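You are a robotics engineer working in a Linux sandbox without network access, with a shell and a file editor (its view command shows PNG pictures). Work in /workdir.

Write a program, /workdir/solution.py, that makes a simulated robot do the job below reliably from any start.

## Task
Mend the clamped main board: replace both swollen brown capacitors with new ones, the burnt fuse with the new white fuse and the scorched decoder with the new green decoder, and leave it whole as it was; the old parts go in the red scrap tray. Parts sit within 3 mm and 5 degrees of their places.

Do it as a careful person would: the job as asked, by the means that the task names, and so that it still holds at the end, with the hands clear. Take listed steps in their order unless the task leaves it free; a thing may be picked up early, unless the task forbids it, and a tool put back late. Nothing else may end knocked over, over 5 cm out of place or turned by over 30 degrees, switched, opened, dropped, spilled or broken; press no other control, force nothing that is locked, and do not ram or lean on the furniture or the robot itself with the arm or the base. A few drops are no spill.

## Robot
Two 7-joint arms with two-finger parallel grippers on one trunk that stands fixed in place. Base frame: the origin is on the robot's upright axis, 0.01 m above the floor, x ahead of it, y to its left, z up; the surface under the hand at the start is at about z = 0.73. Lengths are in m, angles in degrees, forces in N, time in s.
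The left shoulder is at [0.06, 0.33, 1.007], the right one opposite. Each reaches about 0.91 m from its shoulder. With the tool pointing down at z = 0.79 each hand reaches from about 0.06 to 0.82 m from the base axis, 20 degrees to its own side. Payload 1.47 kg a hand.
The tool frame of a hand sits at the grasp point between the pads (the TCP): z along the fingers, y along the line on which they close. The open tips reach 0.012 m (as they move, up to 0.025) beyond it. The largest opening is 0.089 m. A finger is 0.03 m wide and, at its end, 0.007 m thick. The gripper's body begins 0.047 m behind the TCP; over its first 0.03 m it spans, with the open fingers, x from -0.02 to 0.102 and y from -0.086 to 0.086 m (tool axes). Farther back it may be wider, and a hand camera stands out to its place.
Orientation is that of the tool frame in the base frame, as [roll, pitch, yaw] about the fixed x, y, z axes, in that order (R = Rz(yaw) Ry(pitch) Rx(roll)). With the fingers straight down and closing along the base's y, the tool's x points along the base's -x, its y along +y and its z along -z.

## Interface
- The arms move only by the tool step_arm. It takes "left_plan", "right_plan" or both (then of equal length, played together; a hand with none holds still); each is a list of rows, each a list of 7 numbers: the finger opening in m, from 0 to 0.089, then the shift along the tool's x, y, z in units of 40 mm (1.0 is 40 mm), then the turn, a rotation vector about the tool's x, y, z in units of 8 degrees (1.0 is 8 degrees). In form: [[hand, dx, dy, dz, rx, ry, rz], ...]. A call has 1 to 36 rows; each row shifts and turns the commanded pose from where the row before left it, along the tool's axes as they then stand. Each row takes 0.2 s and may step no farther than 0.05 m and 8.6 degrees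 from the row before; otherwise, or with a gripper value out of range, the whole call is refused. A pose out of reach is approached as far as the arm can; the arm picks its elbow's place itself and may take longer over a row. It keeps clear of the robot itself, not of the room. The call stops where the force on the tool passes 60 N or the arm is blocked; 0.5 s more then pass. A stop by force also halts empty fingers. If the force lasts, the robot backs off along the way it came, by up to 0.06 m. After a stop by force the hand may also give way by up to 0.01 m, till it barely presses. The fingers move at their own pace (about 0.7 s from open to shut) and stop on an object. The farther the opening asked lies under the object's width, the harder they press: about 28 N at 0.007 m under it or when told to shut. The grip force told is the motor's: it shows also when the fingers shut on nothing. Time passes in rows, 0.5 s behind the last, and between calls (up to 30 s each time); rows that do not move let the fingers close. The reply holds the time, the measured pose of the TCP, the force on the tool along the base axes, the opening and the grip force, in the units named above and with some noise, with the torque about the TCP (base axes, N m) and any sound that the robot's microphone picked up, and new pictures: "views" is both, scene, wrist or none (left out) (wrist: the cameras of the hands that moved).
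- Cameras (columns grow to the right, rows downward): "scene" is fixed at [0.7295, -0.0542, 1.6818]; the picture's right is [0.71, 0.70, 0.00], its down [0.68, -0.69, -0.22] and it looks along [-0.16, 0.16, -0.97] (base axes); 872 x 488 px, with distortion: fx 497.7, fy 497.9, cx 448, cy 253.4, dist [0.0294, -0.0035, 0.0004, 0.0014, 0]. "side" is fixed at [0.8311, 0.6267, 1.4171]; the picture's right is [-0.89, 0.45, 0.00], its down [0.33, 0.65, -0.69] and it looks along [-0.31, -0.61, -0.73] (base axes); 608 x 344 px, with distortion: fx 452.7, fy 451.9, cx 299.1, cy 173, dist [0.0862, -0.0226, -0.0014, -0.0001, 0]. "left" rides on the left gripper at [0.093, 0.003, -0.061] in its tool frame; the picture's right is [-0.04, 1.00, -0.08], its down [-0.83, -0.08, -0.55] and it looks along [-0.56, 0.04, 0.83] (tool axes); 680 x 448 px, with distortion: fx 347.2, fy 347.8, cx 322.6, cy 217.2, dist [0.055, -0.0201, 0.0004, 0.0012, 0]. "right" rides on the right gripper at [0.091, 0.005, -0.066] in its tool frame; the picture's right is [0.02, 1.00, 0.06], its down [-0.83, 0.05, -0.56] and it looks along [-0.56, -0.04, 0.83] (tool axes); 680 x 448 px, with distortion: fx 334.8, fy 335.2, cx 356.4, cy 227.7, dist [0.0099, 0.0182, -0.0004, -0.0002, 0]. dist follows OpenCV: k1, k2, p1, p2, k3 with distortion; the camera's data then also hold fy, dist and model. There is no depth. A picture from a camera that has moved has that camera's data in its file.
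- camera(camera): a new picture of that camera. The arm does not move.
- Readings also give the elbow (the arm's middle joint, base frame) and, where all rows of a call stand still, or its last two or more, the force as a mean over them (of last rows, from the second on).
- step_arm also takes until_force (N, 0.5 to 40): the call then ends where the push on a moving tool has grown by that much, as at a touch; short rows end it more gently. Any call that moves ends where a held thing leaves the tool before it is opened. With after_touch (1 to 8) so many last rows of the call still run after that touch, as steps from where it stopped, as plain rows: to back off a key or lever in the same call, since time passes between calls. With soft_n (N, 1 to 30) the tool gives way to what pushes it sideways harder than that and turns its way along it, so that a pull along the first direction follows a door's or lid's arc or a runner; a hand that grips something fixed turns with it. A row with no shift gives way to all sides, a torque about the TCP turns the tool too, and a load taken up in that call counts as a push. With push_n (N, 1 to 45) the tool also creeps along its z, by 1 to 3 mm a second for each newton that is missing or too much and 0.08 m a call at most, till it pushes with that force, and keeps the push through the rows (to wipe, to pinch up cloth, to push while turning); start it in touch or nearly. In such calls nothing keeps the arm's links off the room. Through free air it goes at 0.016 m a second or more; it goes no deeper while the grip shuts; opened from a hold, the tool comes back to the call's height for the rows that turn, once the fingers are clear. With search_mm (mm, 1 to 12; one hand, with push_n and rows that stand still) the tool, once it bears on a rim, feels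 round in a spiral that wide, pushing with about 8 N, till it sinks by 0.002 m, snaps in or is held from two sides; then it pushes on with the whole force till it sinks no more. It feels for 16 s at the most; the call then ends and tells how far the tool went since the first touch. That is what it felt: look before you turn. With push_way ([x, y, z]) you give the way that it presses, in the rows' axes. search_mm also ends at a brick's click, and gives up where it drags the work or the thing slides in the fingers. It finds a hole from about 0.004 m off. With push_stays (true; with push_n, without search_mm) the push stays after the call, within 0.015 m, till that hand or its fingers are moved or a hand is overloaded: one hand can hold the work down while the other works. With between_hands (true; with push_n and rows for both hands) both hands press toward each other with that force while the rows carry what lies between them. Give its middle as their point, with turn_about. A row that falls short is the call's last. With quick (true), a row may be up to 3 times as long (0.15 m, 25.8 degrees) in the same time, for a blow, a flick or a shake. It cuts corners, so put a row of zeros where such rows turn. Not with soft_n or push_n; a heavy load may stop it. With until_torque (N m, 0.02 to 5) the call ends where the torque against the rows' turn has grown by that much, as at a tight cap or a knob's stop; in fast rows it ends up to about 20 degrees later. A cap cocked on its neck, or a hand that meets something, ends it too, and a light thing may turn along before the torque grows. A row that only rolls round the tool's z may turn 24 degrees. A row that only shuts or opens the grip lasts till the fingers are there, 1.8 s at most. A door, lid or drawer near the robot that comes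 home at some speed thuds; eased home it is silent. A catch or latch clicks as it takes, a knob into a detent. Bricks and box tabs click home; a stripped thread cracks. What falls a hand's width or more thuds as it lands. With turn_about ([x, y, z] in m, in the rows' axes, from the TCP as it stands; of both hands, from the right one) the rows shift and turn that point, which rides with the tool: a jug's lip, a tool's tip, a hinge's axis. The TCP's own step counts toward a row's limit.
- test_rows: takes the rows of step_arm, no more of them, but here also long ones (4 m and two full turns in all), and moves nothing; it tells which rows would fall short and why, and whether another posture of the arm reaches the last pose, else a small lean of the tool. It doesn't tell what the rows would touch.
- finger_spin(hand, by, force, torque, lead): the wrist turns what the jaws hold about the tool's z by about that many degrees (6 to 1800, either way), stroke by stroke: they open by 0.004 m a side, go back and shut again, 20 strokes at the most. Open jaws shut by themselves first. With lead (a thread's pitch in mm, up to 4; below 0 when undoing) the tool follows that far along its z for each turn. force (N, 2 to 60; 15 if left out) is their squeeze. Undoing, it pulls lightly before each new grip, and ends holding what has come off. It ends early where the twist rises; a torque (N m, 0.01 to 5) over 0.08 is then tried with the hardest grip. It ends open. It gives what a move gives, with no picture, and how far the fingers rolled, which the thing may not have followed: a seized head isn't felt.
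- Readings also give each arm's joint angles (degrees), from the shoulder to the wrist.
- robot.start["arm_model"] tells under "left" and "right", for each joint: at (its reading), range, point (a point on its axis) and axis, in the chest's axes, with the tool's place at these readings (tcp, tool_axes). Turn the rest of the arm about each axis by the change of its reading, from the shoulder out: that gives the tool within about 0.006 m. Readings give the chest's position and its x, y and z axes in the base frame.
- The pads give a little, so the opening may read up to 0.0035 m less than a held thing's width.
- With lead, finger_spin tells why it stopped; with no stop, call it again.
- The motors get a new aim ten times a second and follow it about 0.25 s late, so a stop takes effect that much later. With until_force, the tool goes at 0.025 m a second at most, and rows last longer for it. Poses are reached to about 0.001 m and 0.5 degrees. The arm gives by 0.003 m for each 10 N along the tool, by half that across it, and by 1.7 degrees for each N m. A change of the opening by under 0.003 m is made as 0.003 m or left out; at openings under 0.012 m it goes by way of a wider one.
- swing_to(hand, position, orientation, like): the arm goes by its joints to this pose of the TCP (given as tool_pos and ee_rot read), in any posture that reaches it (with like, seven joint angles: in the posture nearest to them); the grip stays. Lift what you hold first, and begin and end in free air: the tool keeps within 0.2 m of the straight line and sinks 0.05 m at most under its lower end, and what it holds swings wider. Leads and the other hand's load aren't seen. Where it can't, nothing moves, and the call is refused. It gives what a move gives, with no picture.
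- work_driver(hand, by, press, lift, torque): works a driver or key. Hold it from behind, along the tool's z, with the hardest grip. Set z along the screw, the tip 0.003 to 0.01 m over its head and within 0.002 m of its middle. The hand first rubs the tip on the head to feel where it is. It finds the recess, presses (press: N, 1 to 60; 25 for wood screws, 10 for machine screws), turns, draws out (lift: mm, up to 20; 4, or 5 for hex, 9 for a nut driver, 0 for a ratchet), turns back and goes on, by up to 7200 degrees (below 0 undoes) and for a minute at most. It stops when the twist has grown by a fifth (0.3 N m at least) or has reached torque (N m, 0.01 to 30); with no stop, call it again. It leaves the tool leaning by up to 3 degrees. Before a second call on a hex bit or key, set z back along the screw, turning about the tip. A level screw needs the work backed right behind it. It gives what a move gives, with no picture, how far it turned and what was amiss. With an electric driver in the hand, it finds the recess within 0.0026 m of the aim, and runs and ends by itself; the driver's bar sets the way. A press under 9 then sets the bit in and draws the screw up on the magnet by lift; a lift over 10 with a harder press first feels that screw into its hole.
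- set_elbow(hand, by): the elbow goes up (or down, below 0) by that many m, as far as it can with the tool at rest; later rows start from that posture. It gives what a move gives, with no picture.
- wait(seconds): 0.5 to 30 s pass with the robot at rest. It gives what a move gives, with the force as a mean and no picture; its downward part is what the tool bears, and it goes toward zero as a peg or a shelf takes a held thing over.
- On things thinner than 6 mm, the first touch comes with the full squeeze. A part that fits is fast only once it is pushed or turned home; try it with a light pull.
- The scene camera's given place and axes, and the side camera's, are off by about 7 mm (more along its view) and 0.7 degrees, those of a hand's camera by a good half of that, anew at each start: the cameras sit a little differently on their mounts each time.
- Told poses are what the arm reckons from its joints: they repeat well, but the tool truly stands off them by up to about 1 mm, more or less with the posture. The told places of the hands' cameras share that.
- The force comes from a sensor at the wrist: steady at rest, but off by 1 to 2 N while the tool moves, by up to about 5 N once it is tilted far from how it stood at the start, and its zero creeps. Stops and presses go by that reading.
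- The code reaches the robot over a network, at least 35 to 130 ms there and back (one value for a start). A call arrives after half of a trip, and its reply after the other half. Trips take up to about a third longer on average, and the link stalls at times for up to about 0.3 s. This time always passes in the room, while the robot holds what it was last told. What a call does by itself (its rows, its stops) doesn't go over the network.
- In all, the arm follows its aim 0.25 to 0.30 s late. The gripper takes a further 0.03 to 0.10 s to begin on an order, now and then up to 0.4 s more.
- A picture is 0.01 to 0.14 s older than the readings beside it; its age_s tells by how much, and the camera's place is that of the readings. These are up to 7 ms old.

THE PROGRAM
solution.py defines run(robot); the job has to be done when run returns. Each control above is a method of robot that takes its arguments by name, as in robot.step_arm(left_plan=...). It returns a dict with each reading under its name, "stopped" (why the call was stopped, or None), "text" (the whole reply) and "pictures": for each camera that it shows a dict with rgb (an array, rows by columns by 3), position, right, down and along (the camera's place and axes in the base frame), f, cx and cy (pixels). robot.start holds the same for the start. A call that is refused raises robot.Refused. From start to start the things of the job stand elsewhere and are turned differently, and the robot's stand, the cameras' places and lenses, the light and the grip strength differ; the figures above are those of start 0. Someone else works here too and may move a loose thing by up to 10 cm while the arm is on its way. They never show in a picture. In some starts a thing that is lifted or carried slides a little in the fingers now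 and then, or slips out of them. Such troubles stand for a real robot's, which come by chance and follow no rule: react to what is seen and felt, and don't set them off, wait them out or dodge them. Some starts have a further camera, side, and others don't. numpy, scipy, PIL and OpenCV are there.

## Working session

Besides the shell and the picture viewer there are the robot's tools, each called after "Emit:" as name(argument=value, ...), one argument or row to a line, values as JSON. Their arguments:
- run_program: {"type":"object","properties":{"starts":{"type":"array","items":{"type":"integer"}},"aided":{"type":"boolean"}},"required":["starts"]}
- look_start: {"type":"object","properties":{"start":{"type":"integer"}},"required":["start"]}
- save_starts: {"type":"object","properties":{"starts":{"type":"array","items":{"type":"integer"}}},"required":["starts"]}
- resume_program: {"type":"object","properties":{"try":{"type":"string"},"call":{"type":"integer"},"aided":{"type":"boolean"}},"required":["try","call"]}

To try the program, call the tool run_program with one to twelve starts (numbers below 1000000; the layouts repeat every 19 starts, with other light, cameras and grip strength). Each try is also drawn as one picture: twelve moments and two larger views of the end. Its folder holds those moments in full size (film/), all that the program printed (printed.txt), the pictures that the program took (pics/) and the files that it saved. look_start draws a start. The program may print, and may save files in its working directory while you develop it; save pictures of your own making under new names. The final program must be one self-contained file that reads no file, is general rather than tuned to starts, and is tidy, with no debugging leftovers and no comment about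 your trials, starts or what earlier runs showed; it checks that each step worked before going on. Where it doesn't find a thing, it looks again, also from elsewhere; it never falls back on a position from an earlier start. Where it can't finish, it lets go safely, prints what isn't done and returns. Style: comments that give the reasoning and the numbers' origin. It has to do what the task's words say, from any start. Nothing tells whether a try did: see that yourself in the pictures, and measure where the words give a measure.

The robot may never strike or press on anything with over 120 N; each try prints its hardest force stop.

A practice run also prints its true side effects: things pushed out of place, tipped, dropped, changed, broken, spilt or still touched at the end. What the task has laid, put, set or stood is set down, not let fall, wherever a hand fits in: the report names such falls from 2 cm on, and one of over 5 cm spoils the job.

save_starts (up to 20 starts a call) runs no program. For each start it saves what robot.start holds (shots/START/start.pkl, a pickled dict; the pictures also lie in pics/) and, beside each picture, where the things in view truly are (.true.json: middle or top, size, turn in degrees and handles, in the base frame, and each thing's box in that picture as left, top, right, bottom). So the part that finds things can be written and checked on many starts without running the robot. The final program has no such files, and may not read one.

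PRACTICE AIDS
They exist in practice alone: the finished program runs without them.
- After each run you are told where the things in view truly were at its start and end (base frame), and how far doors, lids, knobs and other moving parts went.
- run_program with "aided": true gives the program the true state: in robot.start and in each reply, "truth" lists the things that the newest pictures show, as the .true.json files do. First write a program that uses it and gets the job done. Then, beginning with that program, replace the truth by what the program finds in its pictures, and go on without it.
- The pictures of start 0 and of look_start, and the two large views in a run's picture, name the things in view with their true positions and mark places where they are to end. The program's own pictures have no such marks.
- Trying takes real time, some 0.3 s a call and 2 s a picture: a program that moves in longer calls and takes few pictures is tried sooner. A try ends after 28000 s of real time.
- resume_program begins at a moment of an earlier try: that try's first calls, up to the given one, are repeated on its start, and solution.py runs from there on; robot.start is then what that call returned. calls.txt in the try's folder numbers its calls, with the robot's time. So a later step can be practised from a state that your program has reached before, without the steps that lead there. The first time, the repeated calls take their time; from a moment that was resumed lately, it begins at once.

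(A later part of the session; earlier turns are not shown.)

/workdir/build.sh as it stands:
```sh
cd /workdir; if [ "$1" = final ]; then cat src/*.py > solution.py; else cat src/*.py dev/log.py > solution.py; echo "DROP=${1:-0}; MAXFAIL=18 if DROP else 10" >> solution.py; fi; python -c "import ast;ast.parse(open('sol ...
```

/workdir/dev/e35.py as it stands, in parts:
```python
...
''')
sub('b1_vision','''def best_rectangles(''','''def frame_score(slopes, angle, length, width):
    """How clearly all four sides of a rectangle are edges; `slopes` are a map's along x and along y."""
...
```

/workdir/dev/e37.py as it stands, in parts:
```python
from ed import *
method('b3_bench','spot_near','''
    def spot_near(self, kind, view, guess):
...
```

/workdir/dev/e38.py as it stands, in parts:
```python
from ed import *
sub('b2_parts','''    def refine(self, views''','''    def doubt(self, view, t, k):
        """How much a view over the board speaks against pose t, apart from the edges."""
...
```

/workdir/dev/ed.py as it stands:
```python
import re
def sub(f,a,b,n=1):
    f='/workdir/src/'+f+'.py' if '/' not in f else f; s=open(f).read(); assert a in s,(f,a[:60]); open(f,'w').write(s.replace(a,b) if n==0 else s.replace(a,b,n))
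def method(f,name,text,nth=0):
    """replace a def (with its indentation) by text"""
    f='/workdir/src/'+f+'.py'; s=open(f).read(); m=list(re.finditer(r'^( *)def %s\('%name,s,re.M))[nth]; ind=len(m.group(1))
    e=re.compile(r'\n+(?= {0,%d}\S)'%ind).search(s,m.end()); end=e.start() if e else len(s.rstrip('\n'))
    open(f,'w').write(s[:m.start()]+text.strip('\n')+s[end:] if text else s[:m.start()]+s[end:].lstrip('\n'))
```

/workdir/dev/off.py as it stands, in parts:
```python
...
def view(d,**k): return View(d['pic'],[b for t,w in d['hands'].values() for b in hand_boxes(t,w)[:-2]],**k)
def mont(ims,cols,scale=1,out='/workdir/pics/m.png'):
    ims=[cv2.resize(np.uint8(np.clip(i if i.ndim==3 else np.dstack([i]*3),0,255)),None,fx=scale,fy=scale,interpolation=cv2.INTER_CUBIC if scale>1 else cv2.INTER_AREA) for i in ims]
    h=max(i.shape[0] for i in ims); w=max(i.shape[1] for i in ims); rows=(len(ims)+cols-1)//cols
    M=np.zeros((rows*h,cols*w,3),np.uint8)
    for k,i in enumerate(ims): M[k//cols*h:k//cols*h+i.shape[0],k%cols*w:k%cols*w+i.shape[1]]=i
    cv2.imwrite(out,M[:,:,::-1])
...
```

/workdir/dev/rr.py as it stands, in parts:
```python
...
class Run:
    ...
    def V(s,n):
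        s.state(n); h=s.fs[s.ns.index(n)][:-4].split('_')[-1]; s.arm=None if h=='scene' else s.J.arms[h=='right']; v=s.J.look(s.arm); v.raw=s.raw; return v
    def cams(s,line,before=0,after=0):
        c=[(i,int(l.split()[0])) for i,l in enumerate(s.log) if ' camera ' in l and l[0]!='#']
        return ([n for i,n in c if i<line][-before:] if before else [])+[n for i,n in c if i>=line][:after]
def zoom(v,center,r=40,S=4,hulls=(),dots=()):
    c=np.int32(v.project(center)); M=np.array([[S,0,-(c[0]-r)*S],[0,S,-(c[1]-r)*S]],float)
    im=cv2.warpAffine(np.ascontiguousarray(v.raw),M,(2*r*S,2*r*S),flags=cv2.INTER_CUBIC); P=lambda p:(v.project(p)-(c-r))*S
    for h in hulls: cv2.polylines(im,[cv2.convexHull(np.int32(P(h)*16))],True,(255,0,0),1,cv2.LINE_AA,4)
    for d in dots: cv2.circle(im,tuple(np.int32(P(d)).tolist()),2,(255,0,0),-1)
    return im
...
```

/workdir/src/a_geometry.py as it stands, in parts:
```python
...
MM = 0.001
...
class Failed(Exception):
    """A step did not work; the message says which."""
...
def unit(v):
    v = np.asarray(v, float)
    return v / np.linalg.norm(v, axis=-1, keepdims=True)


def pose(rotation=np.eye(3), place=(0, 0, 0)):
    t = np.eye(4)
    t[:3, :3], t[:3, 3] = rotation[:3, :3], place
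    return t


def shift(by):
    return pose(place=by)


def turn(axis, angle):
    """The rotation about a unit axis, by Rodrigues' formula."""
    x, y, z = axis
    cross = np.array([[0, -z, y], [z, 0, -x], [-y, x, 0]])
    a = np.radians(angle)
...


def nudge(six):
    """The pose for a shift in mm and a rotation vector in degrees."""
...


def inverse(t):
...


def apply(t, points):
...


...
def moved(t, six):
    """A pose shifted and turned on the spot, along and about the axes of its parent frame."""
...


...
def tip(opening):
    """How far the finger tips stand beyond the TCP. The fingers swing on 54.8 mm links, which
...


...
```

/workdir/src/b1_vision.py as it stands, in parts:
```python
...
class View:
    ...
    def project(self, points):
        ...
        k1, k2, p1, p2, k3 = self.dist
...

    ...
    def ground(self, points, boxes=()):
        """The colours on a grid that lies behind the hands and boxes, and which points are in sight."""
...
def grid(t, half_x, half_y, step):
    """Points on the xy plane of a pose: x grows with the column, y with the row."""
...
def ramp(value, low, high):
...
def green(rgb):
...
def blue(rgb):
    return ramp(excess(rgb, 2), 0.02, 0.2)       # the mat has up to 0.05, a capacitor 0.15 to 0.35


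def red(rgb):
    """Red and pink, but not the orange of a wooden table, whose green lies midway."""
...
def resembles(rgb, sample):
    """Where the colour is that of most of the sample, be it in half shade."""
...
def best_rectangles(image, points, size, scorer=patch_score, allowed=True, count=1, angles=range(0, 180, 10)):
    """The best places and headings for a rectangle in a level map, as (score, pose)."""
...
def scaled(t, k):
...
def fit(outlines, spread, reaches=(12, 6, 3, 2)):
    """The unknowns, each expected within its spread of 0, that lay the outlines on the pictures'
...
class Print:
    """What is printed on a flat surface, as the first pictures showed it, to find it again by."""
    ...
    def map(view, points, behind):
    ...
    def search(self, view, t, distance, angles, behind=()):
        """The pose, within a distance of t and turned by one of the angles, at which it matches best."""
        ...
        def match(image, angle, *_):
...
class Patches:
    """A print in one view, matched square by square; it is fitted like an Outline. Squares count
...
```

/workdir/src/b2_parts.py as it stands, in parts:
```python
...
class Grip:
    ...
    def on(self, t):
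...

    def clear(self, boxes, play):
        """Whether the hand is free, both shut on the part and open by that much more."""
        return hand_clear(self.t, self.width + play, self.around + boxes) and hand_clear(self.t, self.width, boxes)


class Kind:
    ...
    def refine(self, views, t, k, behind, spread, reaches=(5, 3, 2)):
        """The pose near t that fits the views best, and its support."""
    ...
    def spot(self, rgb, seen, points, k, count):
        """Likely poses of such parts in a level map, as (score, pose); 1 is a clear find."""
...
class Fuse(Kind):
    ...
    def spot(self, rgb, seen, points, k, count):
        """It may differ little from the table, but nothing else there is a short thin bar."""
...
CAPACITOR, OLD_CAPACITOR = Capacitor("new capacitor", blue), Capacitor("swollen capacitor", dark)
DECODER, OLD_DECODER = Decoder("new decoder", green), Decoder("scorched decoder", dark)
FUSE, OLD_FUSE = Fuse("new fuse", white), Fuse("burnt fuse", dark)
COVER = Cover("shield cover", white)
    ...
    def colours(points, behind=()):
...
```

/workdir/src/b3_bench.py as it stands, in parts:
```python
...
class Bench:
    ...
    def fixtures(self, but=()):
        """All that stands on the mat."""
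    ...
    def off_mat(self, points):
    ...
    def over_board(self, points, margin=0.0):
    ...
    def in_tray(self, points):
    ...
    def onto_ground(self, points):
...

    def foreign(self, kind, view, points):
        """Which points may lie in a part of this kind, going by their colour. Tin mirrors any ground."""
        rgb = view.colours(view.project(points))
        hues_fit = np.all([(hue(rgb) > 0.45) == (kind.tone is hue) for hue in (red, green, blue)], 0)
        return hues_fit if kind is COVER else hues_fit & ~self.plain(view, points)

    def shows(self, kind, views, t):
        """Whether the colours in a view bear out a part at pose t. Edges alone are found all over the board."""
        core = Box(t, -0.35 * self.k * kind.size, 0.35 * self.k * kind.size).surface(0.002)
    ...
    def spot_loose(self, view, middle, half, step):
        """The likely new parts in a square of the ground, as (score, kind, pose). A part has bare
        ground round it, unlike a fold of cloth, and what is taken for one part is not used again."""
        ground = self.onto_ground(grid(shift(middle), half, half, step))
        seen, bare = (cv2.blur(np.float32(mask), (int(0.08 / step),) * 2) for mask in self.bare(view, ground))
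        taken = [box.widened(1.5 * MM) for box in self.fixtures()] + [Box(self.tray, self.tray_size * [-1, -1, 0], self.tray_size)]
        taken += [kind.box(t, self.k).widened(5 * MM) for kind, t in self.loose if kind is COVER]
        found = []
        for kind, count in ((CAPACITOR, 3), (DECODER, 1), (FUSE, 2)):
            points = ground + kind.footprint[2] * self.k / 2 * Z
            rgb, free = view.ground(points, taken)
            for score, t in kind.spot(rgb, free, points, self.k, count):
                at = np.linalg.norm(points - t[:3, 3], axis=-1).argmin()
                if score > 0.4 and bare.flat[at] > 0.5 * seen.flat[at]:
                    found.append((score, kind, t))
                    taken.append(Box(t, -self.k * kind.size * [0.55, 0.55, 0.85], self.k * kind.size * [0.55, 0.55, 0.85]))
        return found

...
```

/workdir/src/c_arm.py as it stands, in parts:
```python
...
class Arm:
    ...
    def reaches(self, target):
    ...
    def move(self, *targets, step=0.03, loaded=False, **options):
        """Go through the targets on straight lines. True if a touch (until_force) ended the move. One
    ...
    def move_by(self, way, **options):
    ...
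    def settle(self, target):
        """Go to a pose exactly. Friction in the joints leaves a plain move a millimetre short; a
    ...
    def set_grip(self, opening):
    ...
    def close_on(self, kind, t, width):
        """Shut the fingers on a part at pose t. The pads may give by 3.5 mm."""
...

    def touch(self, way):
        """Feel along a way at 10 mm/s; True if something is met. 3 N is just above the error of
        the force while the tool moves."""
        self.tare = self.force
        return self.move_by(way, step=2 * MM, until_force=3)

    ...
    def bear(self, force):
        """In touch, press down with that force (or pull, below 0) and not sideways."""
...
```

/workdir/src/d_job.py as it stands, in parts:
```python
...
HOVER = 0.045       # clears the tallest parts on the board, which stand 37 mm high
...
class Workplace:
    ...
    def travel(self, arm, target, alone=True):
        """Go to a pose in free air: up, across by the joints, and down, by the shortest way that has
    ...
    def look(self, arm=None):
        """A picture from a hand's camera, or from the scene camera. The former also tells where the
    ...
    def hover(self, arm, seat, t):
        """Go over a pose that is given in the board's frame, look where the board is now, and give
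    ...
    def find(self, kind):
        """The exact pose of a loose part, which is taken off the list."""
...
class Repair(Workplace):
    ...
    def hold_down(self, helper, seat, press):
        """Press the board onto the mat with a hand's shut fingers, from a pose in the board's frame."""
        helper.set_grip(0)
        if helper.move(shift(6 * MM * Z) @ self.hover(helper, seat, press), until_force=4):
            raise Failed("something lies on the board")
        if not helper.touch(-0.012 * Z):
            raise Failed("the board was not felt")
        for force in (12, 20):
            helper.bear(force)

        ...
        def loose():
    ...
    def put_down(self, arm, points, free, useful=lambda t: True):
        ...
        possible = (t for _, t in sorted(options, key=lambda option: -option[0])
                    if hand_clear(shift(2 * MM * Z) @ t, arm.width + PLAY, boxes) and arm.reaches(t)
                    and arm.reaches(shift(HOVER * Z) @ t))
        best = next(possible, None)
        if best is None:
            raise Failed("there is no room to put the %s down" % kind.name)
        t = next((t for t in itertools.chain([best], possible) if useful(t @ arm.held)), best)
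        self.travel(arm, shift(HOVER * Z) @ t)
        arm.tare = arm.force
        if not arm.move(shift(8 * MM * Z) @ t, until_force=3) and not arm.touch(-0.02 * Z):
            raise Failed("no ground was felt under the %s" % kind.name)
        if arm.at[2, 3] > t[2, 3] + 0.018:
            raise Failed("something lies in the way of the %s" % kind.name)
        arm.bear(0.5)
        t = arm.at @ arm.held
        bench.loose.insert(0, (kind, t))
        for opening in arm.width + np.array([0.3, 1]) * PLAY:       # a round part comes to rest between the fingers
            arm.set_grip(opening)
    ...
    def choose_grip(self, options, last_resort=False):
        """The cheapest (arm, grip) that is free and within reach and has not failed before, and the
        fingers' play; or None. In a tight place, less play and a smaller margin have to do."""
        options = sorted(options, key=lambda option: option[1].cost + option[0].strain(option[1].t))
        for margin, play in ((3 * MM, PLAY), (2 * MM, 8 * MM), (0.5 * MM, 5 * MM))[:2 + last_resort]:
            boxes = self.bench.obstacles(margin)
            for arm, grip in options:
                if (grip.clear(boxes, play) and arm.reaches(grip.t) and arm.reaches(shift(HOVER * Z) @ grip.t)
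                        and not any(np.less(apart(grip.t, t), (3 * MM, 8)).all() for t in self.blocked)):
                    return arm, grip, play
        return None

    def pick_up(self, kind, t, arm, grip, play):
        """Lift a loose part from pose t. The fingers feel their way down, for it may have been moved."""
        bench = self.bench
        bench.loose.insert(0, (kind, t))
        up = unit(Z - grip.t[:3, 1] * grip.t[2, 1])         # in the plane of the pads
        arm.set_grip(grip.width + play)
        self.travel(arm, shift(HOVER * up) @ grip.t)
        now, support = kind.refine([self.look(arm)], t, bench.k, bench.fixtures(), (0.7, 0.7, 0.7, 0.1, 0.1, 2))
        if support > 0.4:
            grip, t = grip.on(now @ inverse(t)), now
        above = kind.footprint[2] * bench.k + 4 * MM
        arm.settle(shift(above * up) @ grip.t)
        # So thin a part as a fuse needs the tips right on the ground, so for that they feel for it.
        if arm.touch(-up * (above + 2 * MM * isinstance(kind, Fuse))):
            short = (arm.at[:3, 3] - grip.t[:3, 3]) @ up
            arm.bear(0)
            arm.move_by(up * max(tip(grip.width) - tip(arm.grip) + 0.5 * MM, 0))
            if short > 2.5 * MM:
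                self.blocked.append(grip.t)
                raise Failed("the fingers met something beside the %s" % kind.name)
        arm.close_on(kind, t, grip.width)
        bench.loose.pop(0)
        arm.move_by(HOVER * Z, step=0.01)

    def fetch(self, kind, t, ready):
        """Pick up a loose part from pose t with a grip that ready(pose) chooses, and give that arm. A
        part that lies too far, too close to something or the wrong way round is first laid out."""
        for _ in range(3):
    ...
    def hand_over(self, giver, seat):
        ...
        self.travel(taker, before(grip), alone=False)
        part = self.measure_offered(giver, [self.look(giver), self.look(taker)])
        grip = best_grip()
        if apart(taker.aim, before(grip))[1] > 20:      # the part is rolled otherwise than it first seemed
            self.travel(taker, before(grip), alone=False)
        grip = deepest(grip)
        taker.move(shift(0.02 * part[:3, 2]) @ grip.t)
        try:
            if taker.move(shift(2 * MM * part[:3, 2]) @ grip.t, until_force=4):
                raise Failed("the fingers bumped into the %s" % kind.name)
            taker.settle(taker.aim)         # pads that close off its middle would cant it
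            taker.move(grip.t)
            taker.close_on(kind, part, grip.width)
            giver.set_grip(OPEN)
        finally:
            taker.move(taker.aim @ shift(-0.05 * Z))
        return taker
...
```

View /workdir/pics/m.png

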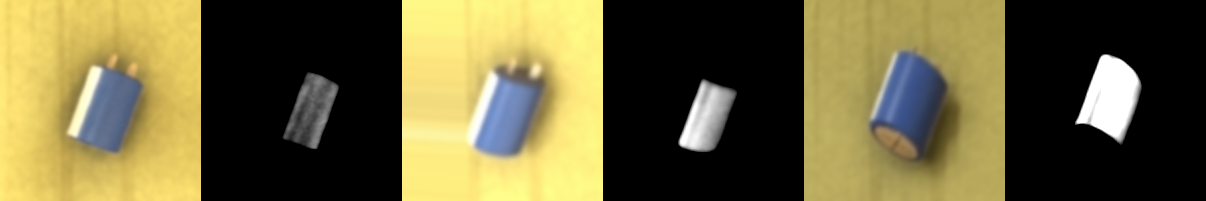

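```bash
cd /workdir/dev && cat > e39.py <<'E'
from ed import *
method('b3_bench','plain','''
    def samples(self, view):
        """Samples of the mat's colour and of the table's in a view."""
        points = self.onto_ground(grid(self.mat, 0.45, 0.3, 0.01))
        rgb, seen = view.ground(points, self.fixtures())
        return [rgb[seen & ~self.in_tray(points) & (side * self.off_mat(points) > 0)] for side in (-1, 1)]

    def balance(self, view):
        """The gains that give the mat its usual bluish cast. Warm light would halve a capacitor's blue."""
        mat = np.median([(100, 100, 85), *self.samples(view)[0]], 0)       # with no mat in view, a warm grey
        return np.array([1, 1, 1.07 * mat[:2].max() / mat[2]])

    def plain(self, view, points):
        """Which points show the colour of the mat or of the table, whichever lies under them or beside them."""
        rgb = view.colours(view.project(points))
        mat, table = (resembles(rgb, sample) & (side * self.off_mat(points) > -0.015)
                      for side, sample in zip((-1, 1), self.samples(view)))
        return (mat | table) & ~self.over_board(points, -5 * MM)
''')
method('b3_bench','foreign','''
    def foreign(self, kind, view, points):
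        """Which points may lie in a part of this kind, going by their colour. Tin mirrors any ground."""
        rgb = view.colours(view.project(points))
        hues = {red: red(rgb), green: green(rgb), blue: blue(rgb * self.balance(view))}
        hues_fit = np.all([(value > 0.45) == (hue is kind.tone) for hue, value in hues.items()], 0)
        return hues_fit if kind is COVER else hues_fit & ~self.plain(view, points)
''')
sub('b3_bench','''        for kind, count in ((CAPACITOR, 3), (DECODER, 1), (FUSE, 2)):''','''        for kind, count, gains in ((CAPACITOR, 3, self.balance(view)), (DECODER, 1, 1), (FUSE, 2, 1)):''')
sub('b3_bench','kind.spot(rgb, free,','kind.spot(rgb * gains, free,')
sub('b1_vision','# the mat has up to 0.05, a capacitor 0.15 to 0.35','# the mat has about 0.02, a capacitor 0.13 to 0.2')
sub('b2_parts','''    def clear(self, boxes, play):''','''    def up(self):
        """The steepest way up in the plane of the pads."""
        return unit(Z - self.t[:3, 1] * self.t[2, 1])

    def clear(self, boxes, play):''')
sub('d_job','arm.reaches(grip.t) and arm.reaches(shift(HOVER * Z) @ grip.t)','arm.reaches(grip.t) and arm.reaches(shift(HOVER * grip.up()) @ grip.t)')
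method('d_job','pick_up','''
    def pick_up(self, kind, t, arm, grip, play):
        """Lift a loose part from pose t. The fingers feel their way down, for it may have been moved.
        So thin a part as a fuse needs the tips right on the ground, so for that they feel on to it."""
        bench, up = self.bench, grip.up()
        bench.loose.insert(0, (kind, t))
        arm.set_grip(grip.width + play)
        self.travel(arm, shift(HOVER * up) @ grip.t)
        now, support = kind.refine([self.look(arm)], t, bench.k, bench.fixtures(), (0.7, 0.7, 0.7, 0.1, 0.1, 2))
        if support > 0.4:
            grip, t = grip.on(now @ inverse(t)), now
        above = kind.footprint[2] * bench.k + 4 * MM
        met = arm.approach(shift(above * up) @ grip.t)
        if not met:
            arm.settle(arm.aim)
            met = arm.touch(-up * (above + 2 * MM * isinstance(kind, Fuse)))
        if met:
            short = (arm.at[:3, 3] - grip.t[:3, 3]) @ up
            arm.bear(0)
            arm.move_by(up * max(tip(grip.width) - tip(arm.grip) + 0.5 * MM, 0))
            if short > 2.5 * MM:
                self.blocked.append(grip.t)
                raise Failed("the fingers met something beside the %s" % kind.name)
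        arm.close_on(kind, t, grip.width)
        bench.loose.pop(0)
        arm.move_by(HOVER * Z, step=0.01)
''')
sub('c_arm','''    def touch(self, way):''','''    def approach(self, target):
        """Go to a pose on a way that should be free; True if something is met after all."""
        self.tare = self.force
        return self.move(target, until_force=4)

    def touch(self, way):''')
sub('d_job','helper.move(shift(6 * MM * Z) @ self.hover(helper, seat, press), until_force=4)','helper.approach(shift(6 * MM * Z) @ self.hover(helper, seat, press))')
sub('d_job','''        arm.tare = arm.force
        if not arm.move(shift(8 * MM * Z) @ t, until_force=3) and''','''        if not arm.approach(shift(8 * MM * Z) @ t) and''')
sub('d_job','taker.move(shift(2 * MM * part[:3, 2]) @ grip.t, until_force=4)','taker.approach(shift(2 * MM * part[:3, 2]) @ grip.t)')
E
python e39.py; cat > t40.py <<'E'
from rr import *
import re
for name in sys.argv[1:]:
    r=Run(name); o=[]
    for i,l in enumerate(r.log):
        if l.startswith('# spot_loose') and len(o)<13:
            n=r.cams(i,1)[0]; v=r.V(n); B=r.B; wide=float(l.split()[-1][:-1])>1.6
            old=re.findall(r'([\d.]+) new capacitor',l)
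            f=B.spot_loose(v,v.t[:3,3]+.35*v.t[:3,2],.33,.0014) if wide else B.spot_loose(v,apply(v.t,[0,-.03,.2]),.13,.001)
            o.append('%s%s>%s'%('W' if wide else 'c',','.join('%.1f'%float(x) for x in old),','.join('%.1f'%s for s,k,t in f if k is CAPACITOR)))
    print(name[-7:],' '.join(o))
E
python t40.py 028_start110 028_start108 028_start109 026_start107 026_start102 020_start17 020_start13
```

```text
Traceback (most recent call last):
  File "/workdir/dev/t40.py", line 9, in <module>
    f=B.spot_loose(v,v.t[:3,3]+.35*v.t[:3,2],.33,.0014) if wide else B.spot_loose(v,apply(v.t,[0,-.03,.2]),.13,.001)
      ~~~~~~~~~~~~^^^^^^^^^^^^^^^^^^^^^^^^^^^^^^^^^^^^^
  File "/workdir/src/b3_bench.py", line 141, in spot_loose
    ground = self.onto_ground(grid(shift(middle), half, half, step))
  File "/workdir/src/b3_bench.py", line 94, in onto_ground
    height = np.select([self.over_board(points), self.in_tray(points), self.off_mat(points) < 0],
                                                 ~~~~~~~~~~~~^^^^^^^^
  File "/workdir/src/b3_bench.py", line 87, in in_tray
    return beyond(self.tray, self.tray_size[:2], points) < -4 * MM
                             ~~~~~~~~~~~~~~^^^^
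TypeError: 'NoneType' object is not subscriptable
```

```bash
cd /workdir/dev && sed -i "s/^            old=re.findall/            if B.tray is None: B.__dict__.update(r.rec[r.cams(i,0,1)[0]]['bench'])\n&/" t40.py && python t40.py 028_start110 028_start108 028_start109 026_start107 026_start102 020_start17 020_start13
```

```text
tart110 W1.4,0.7>1.3,1.0,0.6 W1.2>1.3,1.0,0.6 c1.5>1.6 c0.6>0.7 c0.6>0.7 c>1.2 c> c>0.7 c> W1.4,1.0>1.4,1.2 c>1.1 c0.5>0.8 c1.2,0.7>1.3,0.8
tart108 W1.5,1.0>1.5 W1.4>1.5 c1.4>1.4 c0.8>0.7 c0.8>0.8 W0.9>0.8 c0.7>0.8 c0.7>0.7 c> c0.7>0.8 c> c0.6>1.2,0.6 W>
tart109 W1.5,1.5>1.5,1.2,1.1 W1.4,1.1,1.1>1.5,1.2,1.1 c1.6,1.5>1.6,1.5 c1.5,1.5>1.5,1.5 c1.1>1.4 c1.5>1.5 c> W> c> c> W> c> c>
tart107 W1.5,1.2>1.5,0.5,0.4 W1.2>1.5,0.5,0.4 c1.0>1.4 c1.3>1.5 c1.5>1.6 c> c> c> c> c> c> W> c>
tart102 W1.5,1.5>1.4,0.8 W1.4>1.4,0.8 c1.6,1.2>1.6,1.3 c1.6>1.5 c1.5>1.5 c1.5>1.5 c> c> c> c>
start17 W1.5,1.3>1.3 W1.1>1.3 c1.4>1.6 c1.3>1.5 c1.4>1.5 c1.3>1.6 c> c> c>
start13 W1.5,1.5>1.5 W1.5>1.5 c1.4>1.4 c1.5>1.5 c1.4>1.4 c1.4>1.5 c1.4>1.4 c> c1.2>1.2 c> c> c> c>
```

```bash
cd /workdir/dev && cat > t41.py <<'E'
from rr import *
import re
ims=[]
for name in sys.argv[1:]:
    r=Run(name); c=0; done=set()
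    for i,l in enumerate(r.log):
        if l.startswith('# spot_loose') and c<13:
            c+=1
            n=r.cams(i,1)[0]
            if n in done: continue
            done.add(n); v=r.V(n); B=r.B; wide=float(l.split()[-1][:-1])>1.6
            if B.tray is None: B.__dict__.update(r.rec[r.cams(i,0,1)[0]]['bench'])
            f=B.spot_loose(v,v.t[:3,3]+.35*v.t[:3,2],.33,.0014) if wide else B.spot_loose(v,apply(v.t,[0,-.03,.2]),.13,.001)
            for s,k,t in f:
                if k is CAPACITOR and s<1.25:
                    im=zoom(v,t[:3,3],50,1,[],[t[:3,3]]); cv2.putText(im,'%s %s%.1f'%(name[-3:],'W' if wide else 'c',s),(2,12),0,.4,(255,255,255)); ims.append(im)
mont(ims,10)
E
python t41.py 028_start110 028_start108 028_start109 026_start107 026_start102
```

```text
(no output)
```

View /workdir/pics/m.png

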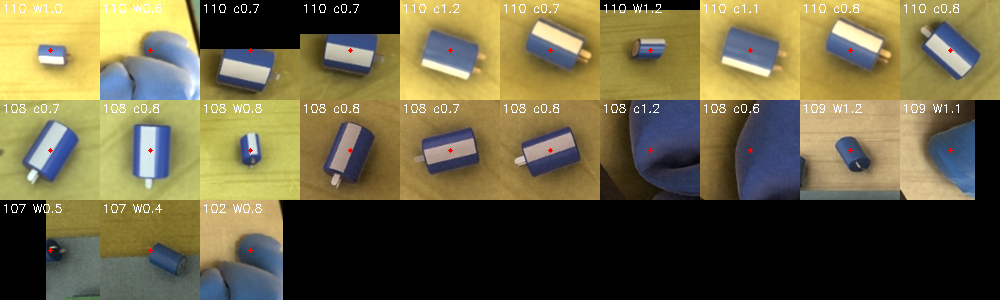

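```bash
cd /workdir/dev && cat > e40.py <<'E'
from ed import *
method('b2_parts','spot','''
    def spot(self, rgb, seen, points, k, count):
        """Likely poses of such parts in a level map, as (score, pose); 1 is a clear find. Gaps as wide
        as a capacitor's stripe are closed. A patch that is far too big or runs off the map is cloth."""
        step = np.linalg.norm(points[0, 1, :2] - points[0, 0, :2])
        likeness = ndimage.grey_closing(ramp(self.tone(rgb), 0.25, 0.55) * seen, round(0.01 / step))
        patches = ndimage.label(np.pad(likeness > 0.3, 5, constant_values=True))[0]
        areas = np.bincount(patches.ravel())[patches] * (patches > 0) * step ** 2
        likeness *= areas[5:-5, 5:-5] < 4 * np.prod(self.footprint[:2] * k)
        return [(score / 0.6, t @ self.lying)
                for score, t in best_rectangles(likeness, points, self.footprint[:2] * k, count=count)]
''')
E
python e40.py; python t40.py 028_start110 028_start108 028_start109 026_start107 026_start102; sed 's/new capacitor/new decoder/; s/is CAPACITOR/is DECODER/' t40.py > t40d.py; python t40d.py 028_start110 028_start109 026_start107 026_start102 026_start101 026_start106; cd ..; sh build.sh 1
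```

```text
tart110 W1.4,0.7>1.3,1.0 W1.2>1.3,1.0 c1.5>1.6 c0.6>1.3 c0.6>1.3 c>1.2 c> c>0.7 c> W1.4,1.0>1.4,1.2 c>1.2 c0.5>0.8 c1.2,0.7>1.3,1.2
tart108 W1.5,1.0>1.5 W1.4>1.5 c1.4>1.4 c0.8>1.2 c0.8>1.4 W0.9>0.9 c0.7>1.2 c0.7>1.3 c> c0.7>1.3 c> c0.6> W>
tart109 W1.5,1.5>1.5,1.2,1.1 W1.4,1.1,1.1>1.5,1.2,1.1 c1.6,1.5>1.6,1.5 c1.5,1.5>1.5,1.5 c1.1>1.4 c1.5>1.5 c> W> c> c> W> c> c>
tart107 W1.5,1.2>1.5,0.6,0.4 W1.2>1.5,0.6,0.4 c1.0>1.4 c1.3>1.5 c1.5>1.6 c> c> c> c> c> c> W> c>
tart102 W1.5,1.5> W1.4> c1.6,1.2>1.6 c1.6>1.5 c1.5>1.5 c1.5>1.5 c> c> c> c>
tart110 W1.4> W> c> c> c> c> c> c> c> W1.4>1.4 c> c> c>
tart109 W>0.5 W0.5>0.5 c> c> c> c> c> W1.4>1.4 c> c1.4>1.5 W1.4>1.4 c1.4>1.5 c1.5>1.5
tart107 W1.6> W> c> c> c> c> c> c> c> c> c1.3>1.2 W1.6>1.6 c>
tart102 W1.6> W> c1.5> c> c> c> c1.6>1.6 c1.6>1.5 c> c1.6>1.6
tart101 W1.5> W> c> c1.3>1.3 c> c> c1.2>1.2 c> c> c> c1.5>1.5 c1.5>1.5
tart106 W1.3> W> c> c0.6>0.6 c> c1.0>1.0 c0.7>0.7 c> c1.5>1.5 c1.5>1.5
```

```bash
cd /workdir/dev && cat > t42.py <<'E'
from rr import *
ims=[]
for name,idx in (('026_start102',(1,2)),('028_start109',(1,)),('020_start13',(1,2,3))):
    r=Run(name); L=[i for i,l in enumerate(r.log) if l.startswith('# spot_loose')]
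    for j in idx:
        i=L[j]; l=r.log[i]; n=r.cams(i,1)[0]; v=r.V(n); B=r.B; wide=float(l.split()[-1][:-1])>1.6
        if B.tray is None: B.__dict__.update(r.rec[r.cams(i,0,1)[0]]['bench'])
        m,h,s=(v.t[:3,3]+.35*v.t[:3,2],.33,.0014) if wide else (apply(v.t,[0,-.03,.2]),.13,.001)
        p=B.onto_ground(grid(shift(m),h,h,s))+.0105*Z; rgb,seen=v.ground(p,B.fixtures())
        lk=ndimage.grey_closing(ramp(blue(rgb*B.balance(v)),.25,.55)*seen,round(.01/s))
        ims+=[cv2.resize(rgb*(.5+.5*seen[...,None]),(260,260)),cv2.resize(lk*255,(260,260))]
mont(ims,4)
E
python t42.py
```

```text
(no output)
```

View /workdir/pics/m.png

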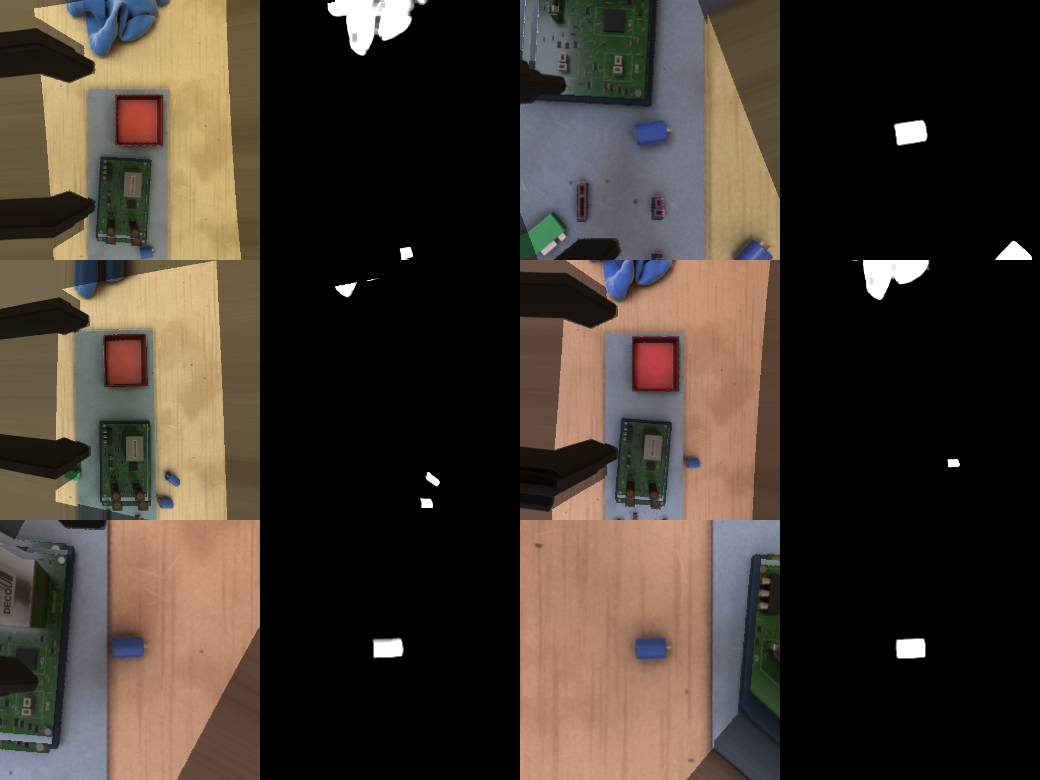

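Emit:
run_program(
  starts=[111,112,113,114],
)

```text
start 111: the program ran to its end; ended at 1871 s after 1187 calls; force stops 0; side effects: none; picture: runs/029_start111/film.png
truly, at the start (base frame, m): clamped main board middle [0.57, -0.094, 0.775], turned -95.0 degrees; new blue capacitor middle [0.573, 0.071, 0.767], turned 115.0 degrees; new blue capacitor middle [0.724, 0.2, 0.759], turned 64.0 degrees; new white fuse middle [0.54, 0.206, 0.759], turned -148.0 degrees; new green decoder middle [0.484, 0.118, 0.76], turned 87.0 degrees; tin shield cover middle [0.583, -0.144, 0.799], turned -95.0 degrees; swollen brown capacitor middle [0.547, -0.026, 0.8], turned -95.0 degrees; swollen brown capacitor middle [0.605, -0.031, 0.8], turned -95.0 degrees; burnt fuse middle [0.532, -0.089, 0.791], turned -95.0 degrees; red scrap tray top [0.6, -0.299, 0.76], turned -90.0 degrees; red scrap tray middle [0.6, -0.299, 0.771], turned -90.0 degrees; slate work mat middle [0.577, -0.054, 0.757], turned -90.0 degrees
truly, at the end (base frame, m): clamped main board middle [0.569, -0.094, 0.775], turned -95.0 degrees; new blue capacitor middle [0.547, -0.026, 0.801], turned -95.0 degrees; new blue capacitor middle [0.605, -0.031, 0.8], turned -95.0 degrees; new white fuse middle [0.532, -0.089, 0.791], turned -95.0 degrees; new green decoder middle [0.583, -0.143, 0.797], turned -94.0 degrees; tin shield cover middle [0.394, -0.078, 0.778], turned 116.0 degrees; swollen brown capacitor middle [0.622, -0.219, 0.767], turned -80.0 degrees; swollen brown capacitor middle [0.616, -0.318, 0.771], turned -138.0 degrees; burnt fuse middle [0.588, -0.273, 0.763], turned -95.0 degrees; scorched decoder middle [0.636, -0.277, 0.764], turned -94.0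 degrees; red scrap tray top [0.6, -0.299, 0.76], turned -90.0 degrees; blue cloth middle [0.542, -0.552, 0.769], its own corners [[0.672, -0.602, 0.749], [0.628, -0.526, 0.749], [0.479, -0.488, 0.749], [0.41, -0.631, 0.77]], 28% lying open; red scrap tray middle [0.6, -0.299, 0.771], turned -90.0 degrees
Trouble: the swollen capacitor has slipped away
Trouble: the swollen capacitor cannot be gripped where it lies
Trouble: the swollen capacitor cannot be gripped where it lies
Trouble: the swollen capacitor cannot be gripped where it lies
Trouble: the swollen capacitor cannot be gripped where it lies
Trouble: the new capacitor has slipped away
Trouble: the new fuse has slipped away
Trouble: the new decoder has slipped away
Trouble: the shield cover has slipped away
Trouble: no shield cover was found
Trouble: the shield cover cannot be gripped where it lies
Trouble: no shield cover was found
Trouble: no shield cover was found
Not done: scrapping the swollen capacitor; putting the shield cover back

start 112: the program ran to its end; ended at 1964 s after 1336 calls; force stops 0; side effects: mb decoder old was dropped, not set down; picture: runs/029_start112/film.png
truly, at the start (base frame, m): clamped main board middle [0.616, -0.162, 0.771], turned -92.0 degrees; new blue capacitor middle [0.651, -0.038, 0.763], turned 86.0 degrees; new blue capacitor middle [0.778, 0.006, 0.755], turned -168.0 degrees; new white fuse middle [0.72, 0.166, 0.755], turned -33.0 degrees; new green decoder middle [0.491, 0.01, 0.748], turned 56.0 degrees; tin shield cover middle [0.632, -0.21, 0.795], turned -92.0 degrees; swollen brown capacitor middle [0.591, -0.095, 0.796], turned -92.0 degrees; swollen brown capacitor middle [0.648, -0.097, 0.796], turned -92.0 degrees;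 burnt fuse middle [0.578, -0.158, 0.787], turned -92.0 degrees; red scrap tray top [0.627, -0.365, 0.757], turned -94.0 degrees; red scrap tray middle [0.627, -0.365, 0.767], turned -94.0 degrees; blue cloth middle [0.56, -0.628, 0.765], its own corners [[0.686, -0.686, 0.745], [0.646, -0.608, 0.745], [0.5, -0.561, 0.745], [0.423, -0.7, 0.766]], 28% lying open; slate work mat middle [0.619, -0.121, 0.754], turned -94.0 degrees
truly, at the end (base frame, m): 
Trouble: the swollen capacitor has slipped away
Trouble: the left hand missed the new capacitor
Trouble: the new capacitor has slipped away
Trouble: the new capacitor did not snap home
Trouble: the new capacitor has slipped away
Trouble: the new capacitor has slipped away
Trouble: there is no room to put the burnt fuse down
Trouble: the new fuse has slipped away
Trouble: the new fuse has slipped away
Trouble: the shield cover has slipped away
Trouble: no shield cover was found
Trouble: no shield cover was found
Trouble: the shield cover has slipped away
Trouble: no shield cover was found
Trouble: the scorched decoder has slipped away
Trouble: the scorched decoder cannot be gripped where it lies
Trouble: the scorched decoder cannot be gripped where it lies
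Trouble: the scorched decoder cannot be gripped where it lies
 and self.attempt(step, seat)):
                                                           ~~~~~~~~~~~~^^^^^^^^^^^^
  File "solution.py", line 2134, in attempt
    step(*arguments)
    ~~~~^^^^^^^^^^^^
  File "solution.py", line 2224, in g
    if L.fails>MAXFAIL: raise RuntimeError('too many failures')
                        ^^^^^^^^^^^^^^^^^^^^^^^^^^^^^^^^^^^^^^^
RuntimeError: too many failures

start 113: the program ran to its end; ended at 1709 s after 1053 calls; force stops 0; side effects: mb decoder was dropped, not set down; picture: runs/029_start113/film.png
truly, at the start (base frame, m): clamped main board middle [0.644, 0.017, 0.763], turned -86.0 degrees; new blue capacitor middle [0.634, 0.28, 0.755], turned 76.0 degrees; new blue capacitor middle [0.739, 0.134, 0.755], turned -42.0 degrees; new white fuse middle [0.594, 0.267, 0.748], turned -119.0 degrees; new green decoder middle [0.5, 0.223, 0.741], turned 100.0 degrees; tin shield cover middle [0.665, -0.028, 0.786], turned -86.0 degrees; swollen brown capacitor middle [0.613, 0.078, 0.787], turned -86.0 degrees; swollen brown capacitor middle [0.668, 0.082, 0.787], turned -86.0 degrees; burnt fuse middle [0.608, 0.016, 0.778], turned -86.0 degrees; red scrap tray top [0.705, -0.213, 0.749], turned -83.0 degrees; slate work mat middle [0.654, 0.017, 0.746], turned -83.0 degrees
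truly, at the end (base frame, m): clamped main board middle [0.637, 0.028, 0.763], turned -84.0 degrees; new blue capacitor middle [0.658, 0.094, 0.787], turned -84.0 degrees; new blue capacitor middle [0.603, 0.088, 0.788], turned -83.0 degrees; new white fuse middle [0.6, 0.027, 0.778], turned -84.0 degrees; new green decoder middle [0.477, 0.045, 0.741], turned -7.0 degrees; tin shield cover middle [0.658, -0.016, 0.786], turned 96.0 degrees; swollen brown capacitor middle [0.682, -0.22, 0.76], turned -90.0 degrees; swollen brown capacitor middle [1.058, 0.025, 0.748], turned 5.0 degrees; burnt fuse middle [0.717, -0.189, 0.752], turned -122.0 degrees; scorched decoder middle [0.741, -0.238, 0.753], turned -100.0 degrees; red scrap tray top [0.707, -0.214, 0.749], turned -83.0 degrees; blue cloth middle [0.69, -0.493, 0.758], its own corners [[0.824, -0.527, 0.738], [0.771, -0.457, 0.738], [0.619, -0.438, 0.738], [0.569, -0.589, 0.759]], 28% lying open
Trouble: the swollen capacitor has slipped away
Trouble: the right hand missed the swollen capacitor
Trouble: the right hand missed the swollen capacitor
Trouble: the right hand missed the swollen capacitor
Trouble: the right hand missed the swollen capacitor
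Trouble: the new capacitor has slipped away
Trouble: the new fuse has slipped away
Trouble: the left hand missed the new fuse
Trouble: the new fuse cannot be gripped where it lies
Trouble: the new decoder has slipped away
Trouble: the right hand missed the new decoder
Trouble: the right hand missed the new decoder
Trouble: the right hand missed the new decoder
Trouble: the right hand missed the new decoder
Trouble: the shield cover has slipped away
Trouble: the right hand missed the shield cover
Not done: scrapping the swollen capacitor; fitting the new decoder

start 114: the program ran to its end; ended at 1698 s after 1099 calls; force stops 0; side effects: mb fuse was dropped, not set down; picture: runs/029_start114/film.png
truly, at the start (base frame, m): clamped main board middle [0.653, 0.088, 0.756], turned -84.0 degrees; new blue capacitor middle [0.732, 0.257, 0.74], turned 86.0 degrees; new blue capacitor middle [0.761, 0.203, 0.74], turned -45.0 degrees; new white fuse middle [0.562, 0.364, 0.741], turned 135.0 degrees; new green decoder middle [0.526, 0.212, 0.741], turned 167.0 degrees; tin shield cover middle [0.675, 0.045, 0.779], turned -84.0 degrees; swollen brown capacitor middle [0.62, 0.148, 0.78], turned -84.0 degrees; swollen brown capacitor middle [0.675, 0.154, 0.78], turned -84.0 degrees; burnt fuse middle [0.617, 0.086, 0.771], turned -84.0 degrees; red scrap tray top [0.691, -0.164, 0.742], turned -83.0 degrees
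truly, at the end (base frame, m): clamped main board middle [0.653, 0.089, 0.756], turned -84.0 degrees; new blue capacitor middle [0.675, 0.154, 0.78], turned -84.0 degrees; new blue capacitor middle [0.62, 0.148, 0.78], turned -84.0 degrees; new white fuse middle [0.621, 0.119, 0.765], turned -80.0 degrees; new green decoder middle [0.675, 0.045, 0.777], turned -84.0 degrees; tin shield cover middle [0.675, 0.045, 0.779], turned 96.0 degrees; swollen brown capacitor middle [0.692, -0.132, 0.752], turned -137.0 degrees; swollen brown capacitor middle [0.715, -0.177, 0.752], turned -126.0 degrees; burnt fuse middle [0.678, -0.182, 0.745], turned -164.0 degrees; scorched decoder middle [0.688, -0.212, 0.756], turned 105.0 degrees; red scrap tray top [0.691, -0.164, 0.742], turned -83.0 degrees; blue cloth middle [0.662, -0.448, 0.751], its own corners [[0.796, -0.481, 0.731], [0.743, -0.411, 0.731], [0.591, -0.392, 0.731], [0.541, -0.543, 0.752]], 28% lying open
Trouble: the swollen capacitor has slipped away
Trouble: the new capacitor has slipped away
Trouble: the new capacitor has slipped away
Trouble: the new fuse has slipped away
Trouble: the new fuse cannot be gripped where it lies
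Trouble: the new fuse cannot be gripped where it lies
Trouble: the new fuse cannot be gripped where it lies
Trouble: the new fuse cannot be gripped where it lies
Trouble: the scorched decoder has slipped away
Trouble: the new decoder has slipped away
Trouble: the left arm did not get there (out of reach)
Not done: fitting the new fuse
```

```bash
cd /workdir && cat > ev2 <<'E'
# ev2 RUN FROM TO : key events, compact
W=260 ./ev $1 $2 $3 | grep -v "fit [^e]\|fit examine \|TOUCH\|measure_off\|plan_pull\|^[0-9]*:lag" | sed -E 's/T\(//g; s/\.[0-9]([] ])/\1/g; s/capacitor/cap/g; s/ [0-9.]+s$//; s/^[0-9]+:([0-9]+) camera (.).*/@\1\2/' | cut -c1-${C:-140} | awk '/^@/{printf "%s ",$0; next}{print}'
E
chmod +x ev2; a=$(grep -n ">> uncover" runs/029_start114/log.txt | head -1| cut -d: -f1); ./ev2 029_start114 $a $((a+75)); echo; a=$(grep -n ">> fit_new (seat:cover" runs/029_start114/log.txt | head -1| cut -d: -f1); ./ev2 029_start114 $a 9999;  a=$(grep -n "FAILED.*did not get" runs/029_start114/log.txt | head -1| cut -d: -f1); W=200 ./lg 029_start114 $((a-6)) $a a
```

```text
1154:>> uncover (seat:cover)
@751l @756r @764l 1187:>> set_aside (left (. .))
1197:put_down -> [453 154 746] [0 0 -84])
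@787r 1204:>> remove (seat:decoder)
@789r @794l @802r 
1547:>> fit_(seat:cover)
@956l 1551:fit examine_cover [-0 -0 0 -0 0 0] 1.00
1552:examine_cover -> [454 153 746] [-0 0 -84])
1554:>> pick_up (cover [454 153 746] [-0 0 -84]) left Grip([454 153 766] [-180 0 6]) 57 c0.7) 0.014)
@960l 1566:>> set_in (left seat:cover)
1569:DROP cover [660 53 867] [180 -0 6])
1571:SHORT  row 3 (row 3: the arm is stretched; short by 0.011 m and 5 degrees) [22 68 2 24 1 95 32]
1573:FAILED in set_in the left arm did not get there (out of reach)
1576:>> fit_(seat:cover)
@974l @977l 1590:found_in -> False
@980r 1596:spot_fallen -> ([463 124 746] [0 0 10]) [632 101 778] [0 0 130]) [650 137 778] [0 0 120]))
@983l 1600:fit examine_cover [0 0 0 0 0 0] 0.00
@985l 1603:fit examine_cover [0 -0 -0 -0 -0 1] 0.29
@987l 1606:fit examine_cover [0 0 -0 0 -0 0] 0.16
@989l @991l 1647:examine -> None
@993l 1650:fit examine_cover [0 -0 0 0 0 0] 0.03
@995l 1653:fit examine_cover [-0 -0 -0 -0 0 0] 0.39
@997l 1656:fit examine_cover [0 0 0 0 0 1] 0.14
@999l @1001l 1694:examine -> [643 120 790] [-3 43 -56])
1695:examine_cover -> [643 120 790] [177 43 -56])
@1003l 1699:>> pick_up (cover [643 120 790] [177 43 -56]) left Grip([654 105 799] [178 3 -55]) 39 c-1.1) 0.014)
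@1007l 1712:>> set_aside (left (. .) .)
1722:put_down -> [470 49 760] [174 70 -99])
@1025l 1726:fit examine_cover [0 -0 -0 -0 -0 0] 0.15
@1027l 1729:fit examine_cover [0 -0 0 0 0 1] 0.45
@1029l 1732:fit examine_cover [-0 -0 0 -0 0 1] 0.30
@1032l @1034l 1775:examine -> [469 37 758] [-67 89 -160])
1776:examine_cover -> [469 37 758] [113 89 -160])
@1037r 1781:>> pick_up (cover [469 37 758] [113 89 -160]) right Grip([468 26 775] [-179 10 87]) 39 c-7.4) 0.014)
@1041r 1794:>> set_aside (right (. .) .)
1804:put_down -> [480 -73 758] [1 25 88])
@1059r 1808:fit examine_cover [-0 0 -0 0 -0 1] 1.00
1809:examine_cover -> [478 -79 746] [0 -0 89])
1811:>> pick_up (cover [478 -79 746] [0 -0 89]) left Grip([478 -79 768] [-180 -0 89]) 39 c0.7) 0.014)
@1064l 1825:>> set_in (left seat:cover)
@1074l @1082l @1083r 1859:sight held [-0 0 22] [-180 0 -0]) off [-0 -0 14] [0 -0 -0])
1878:END real 2060 s cpu 187
1567:966 1491.2 st L 3 [453.5 154.6 861.2] F [-0.3 0.6 0.4] w 57.3 
1568:967 1493.3 sw L 0 [660.6 53.4 867.3] F [-0.3 0.8 0.7] w 57.3 [23 43 2 70 -1 65 31] 
1569:# DROP shield cover T([660.6 53.4 867.3] [180 0 6])
1570:968 1494.8 st L 4 [675.9 45.9 867] F [-0.6 0.5 0.9] w 69.1 
1571:# SHORT row 3 (row 3: the arm is stretched; short by 0.011 m and 5 degrees) [22 68 2 24 1 95 32]
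1572:969 1496.1 st L 1 [675.8 45.9 866.9] F [-0.5 0.6 0.9] w 0 
1573:# FAILED in set_in the left arm did not get there (out of reach)
```

```bash
cd /workdir/dev && cat > t43.py <<'E'
from rr import *
import re
ims=[]
for name in sys.argv[1:]:
    r=Run(name)
    for i,l in enumerate(r.log):
        m=re.match(r'# examine_cover -> T\(\[(.*?)\] \[(.*?)\]',l)
        if m and 'examine_cover' in r.log[i-1]:
            v=r.V(r.cams(i,1)[0]); B=r.B; T=pose(Rotation.from_euler('xyz',np.array(m[2].split(),float),degrees=True).as_matrix(),np.array(m[1].split(),float)/1000)
            P=B.cover_print; o=[]
            for yaw in (0,180):
                t=scaled(T@turn(Z,yaw),B.k)@shift(COVER.size[2]/2*Z)
                t=P.search(v,t,.02,range(-12,13,4)); x,s=fit([Patches(v,P,lambda x:t@nudge(x))],(2.5,2.5,.05,.05,.05,4),(6,3,2)); t=t@nudge(x)
                im=Print.map(v,apply(t,P.points),())[0]; o.append('%.2f/%.2f'%(s,np.corrcoef(im.ravel(),P.image.ravel())[0,1]))
                if not yaw: ims+=[128+50*P.image[::-1],v.ground(apply(t,P.points))[0][::-1]]
            print(name,o)
mont(ims,8,1.4)
E
python t43.py 029_start11{1,2,3,4} 028_start1{05,08,09,10} 026_start10{0,1,2,3,4}
```

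```text
029_start111 ['0.92/0.56', '0.08/0.33']
029_start113 ['1.00/0.90', '1.00/0.75']
029_start113 ['1.00/0.81', '1.00/0.98']
029_start114 ['1.00/0.93', '1.00/0.76']
029_start114 ['1.00/0.77', '1.00/0.93']
028_start105 ['1.00/0.87', '1.00/0.71']
028_start108 ['1.00/0.83', '1.00/0.64']
028_start108 ['1.00/0.82', '1.00/0.63']
028_start109 ['1.00/0.76', '0.91/0.58']
028_start110 ['1.00/0.82', '0.49/0.48']
026_start100 ['1.00/0.81', '1.00/0.71']
026_start101 ['1.00/0.76', '0.92/0.57']
026_start102 ['1.00/0.83', '1.00/0.64']
026_start103 ['1.00/0.89', '1.00/0.74']
026_start104 ['1.00/0.71', '0.60/0.61']
026_start104 ['1.00/0.86', '1.00/0.70']
```

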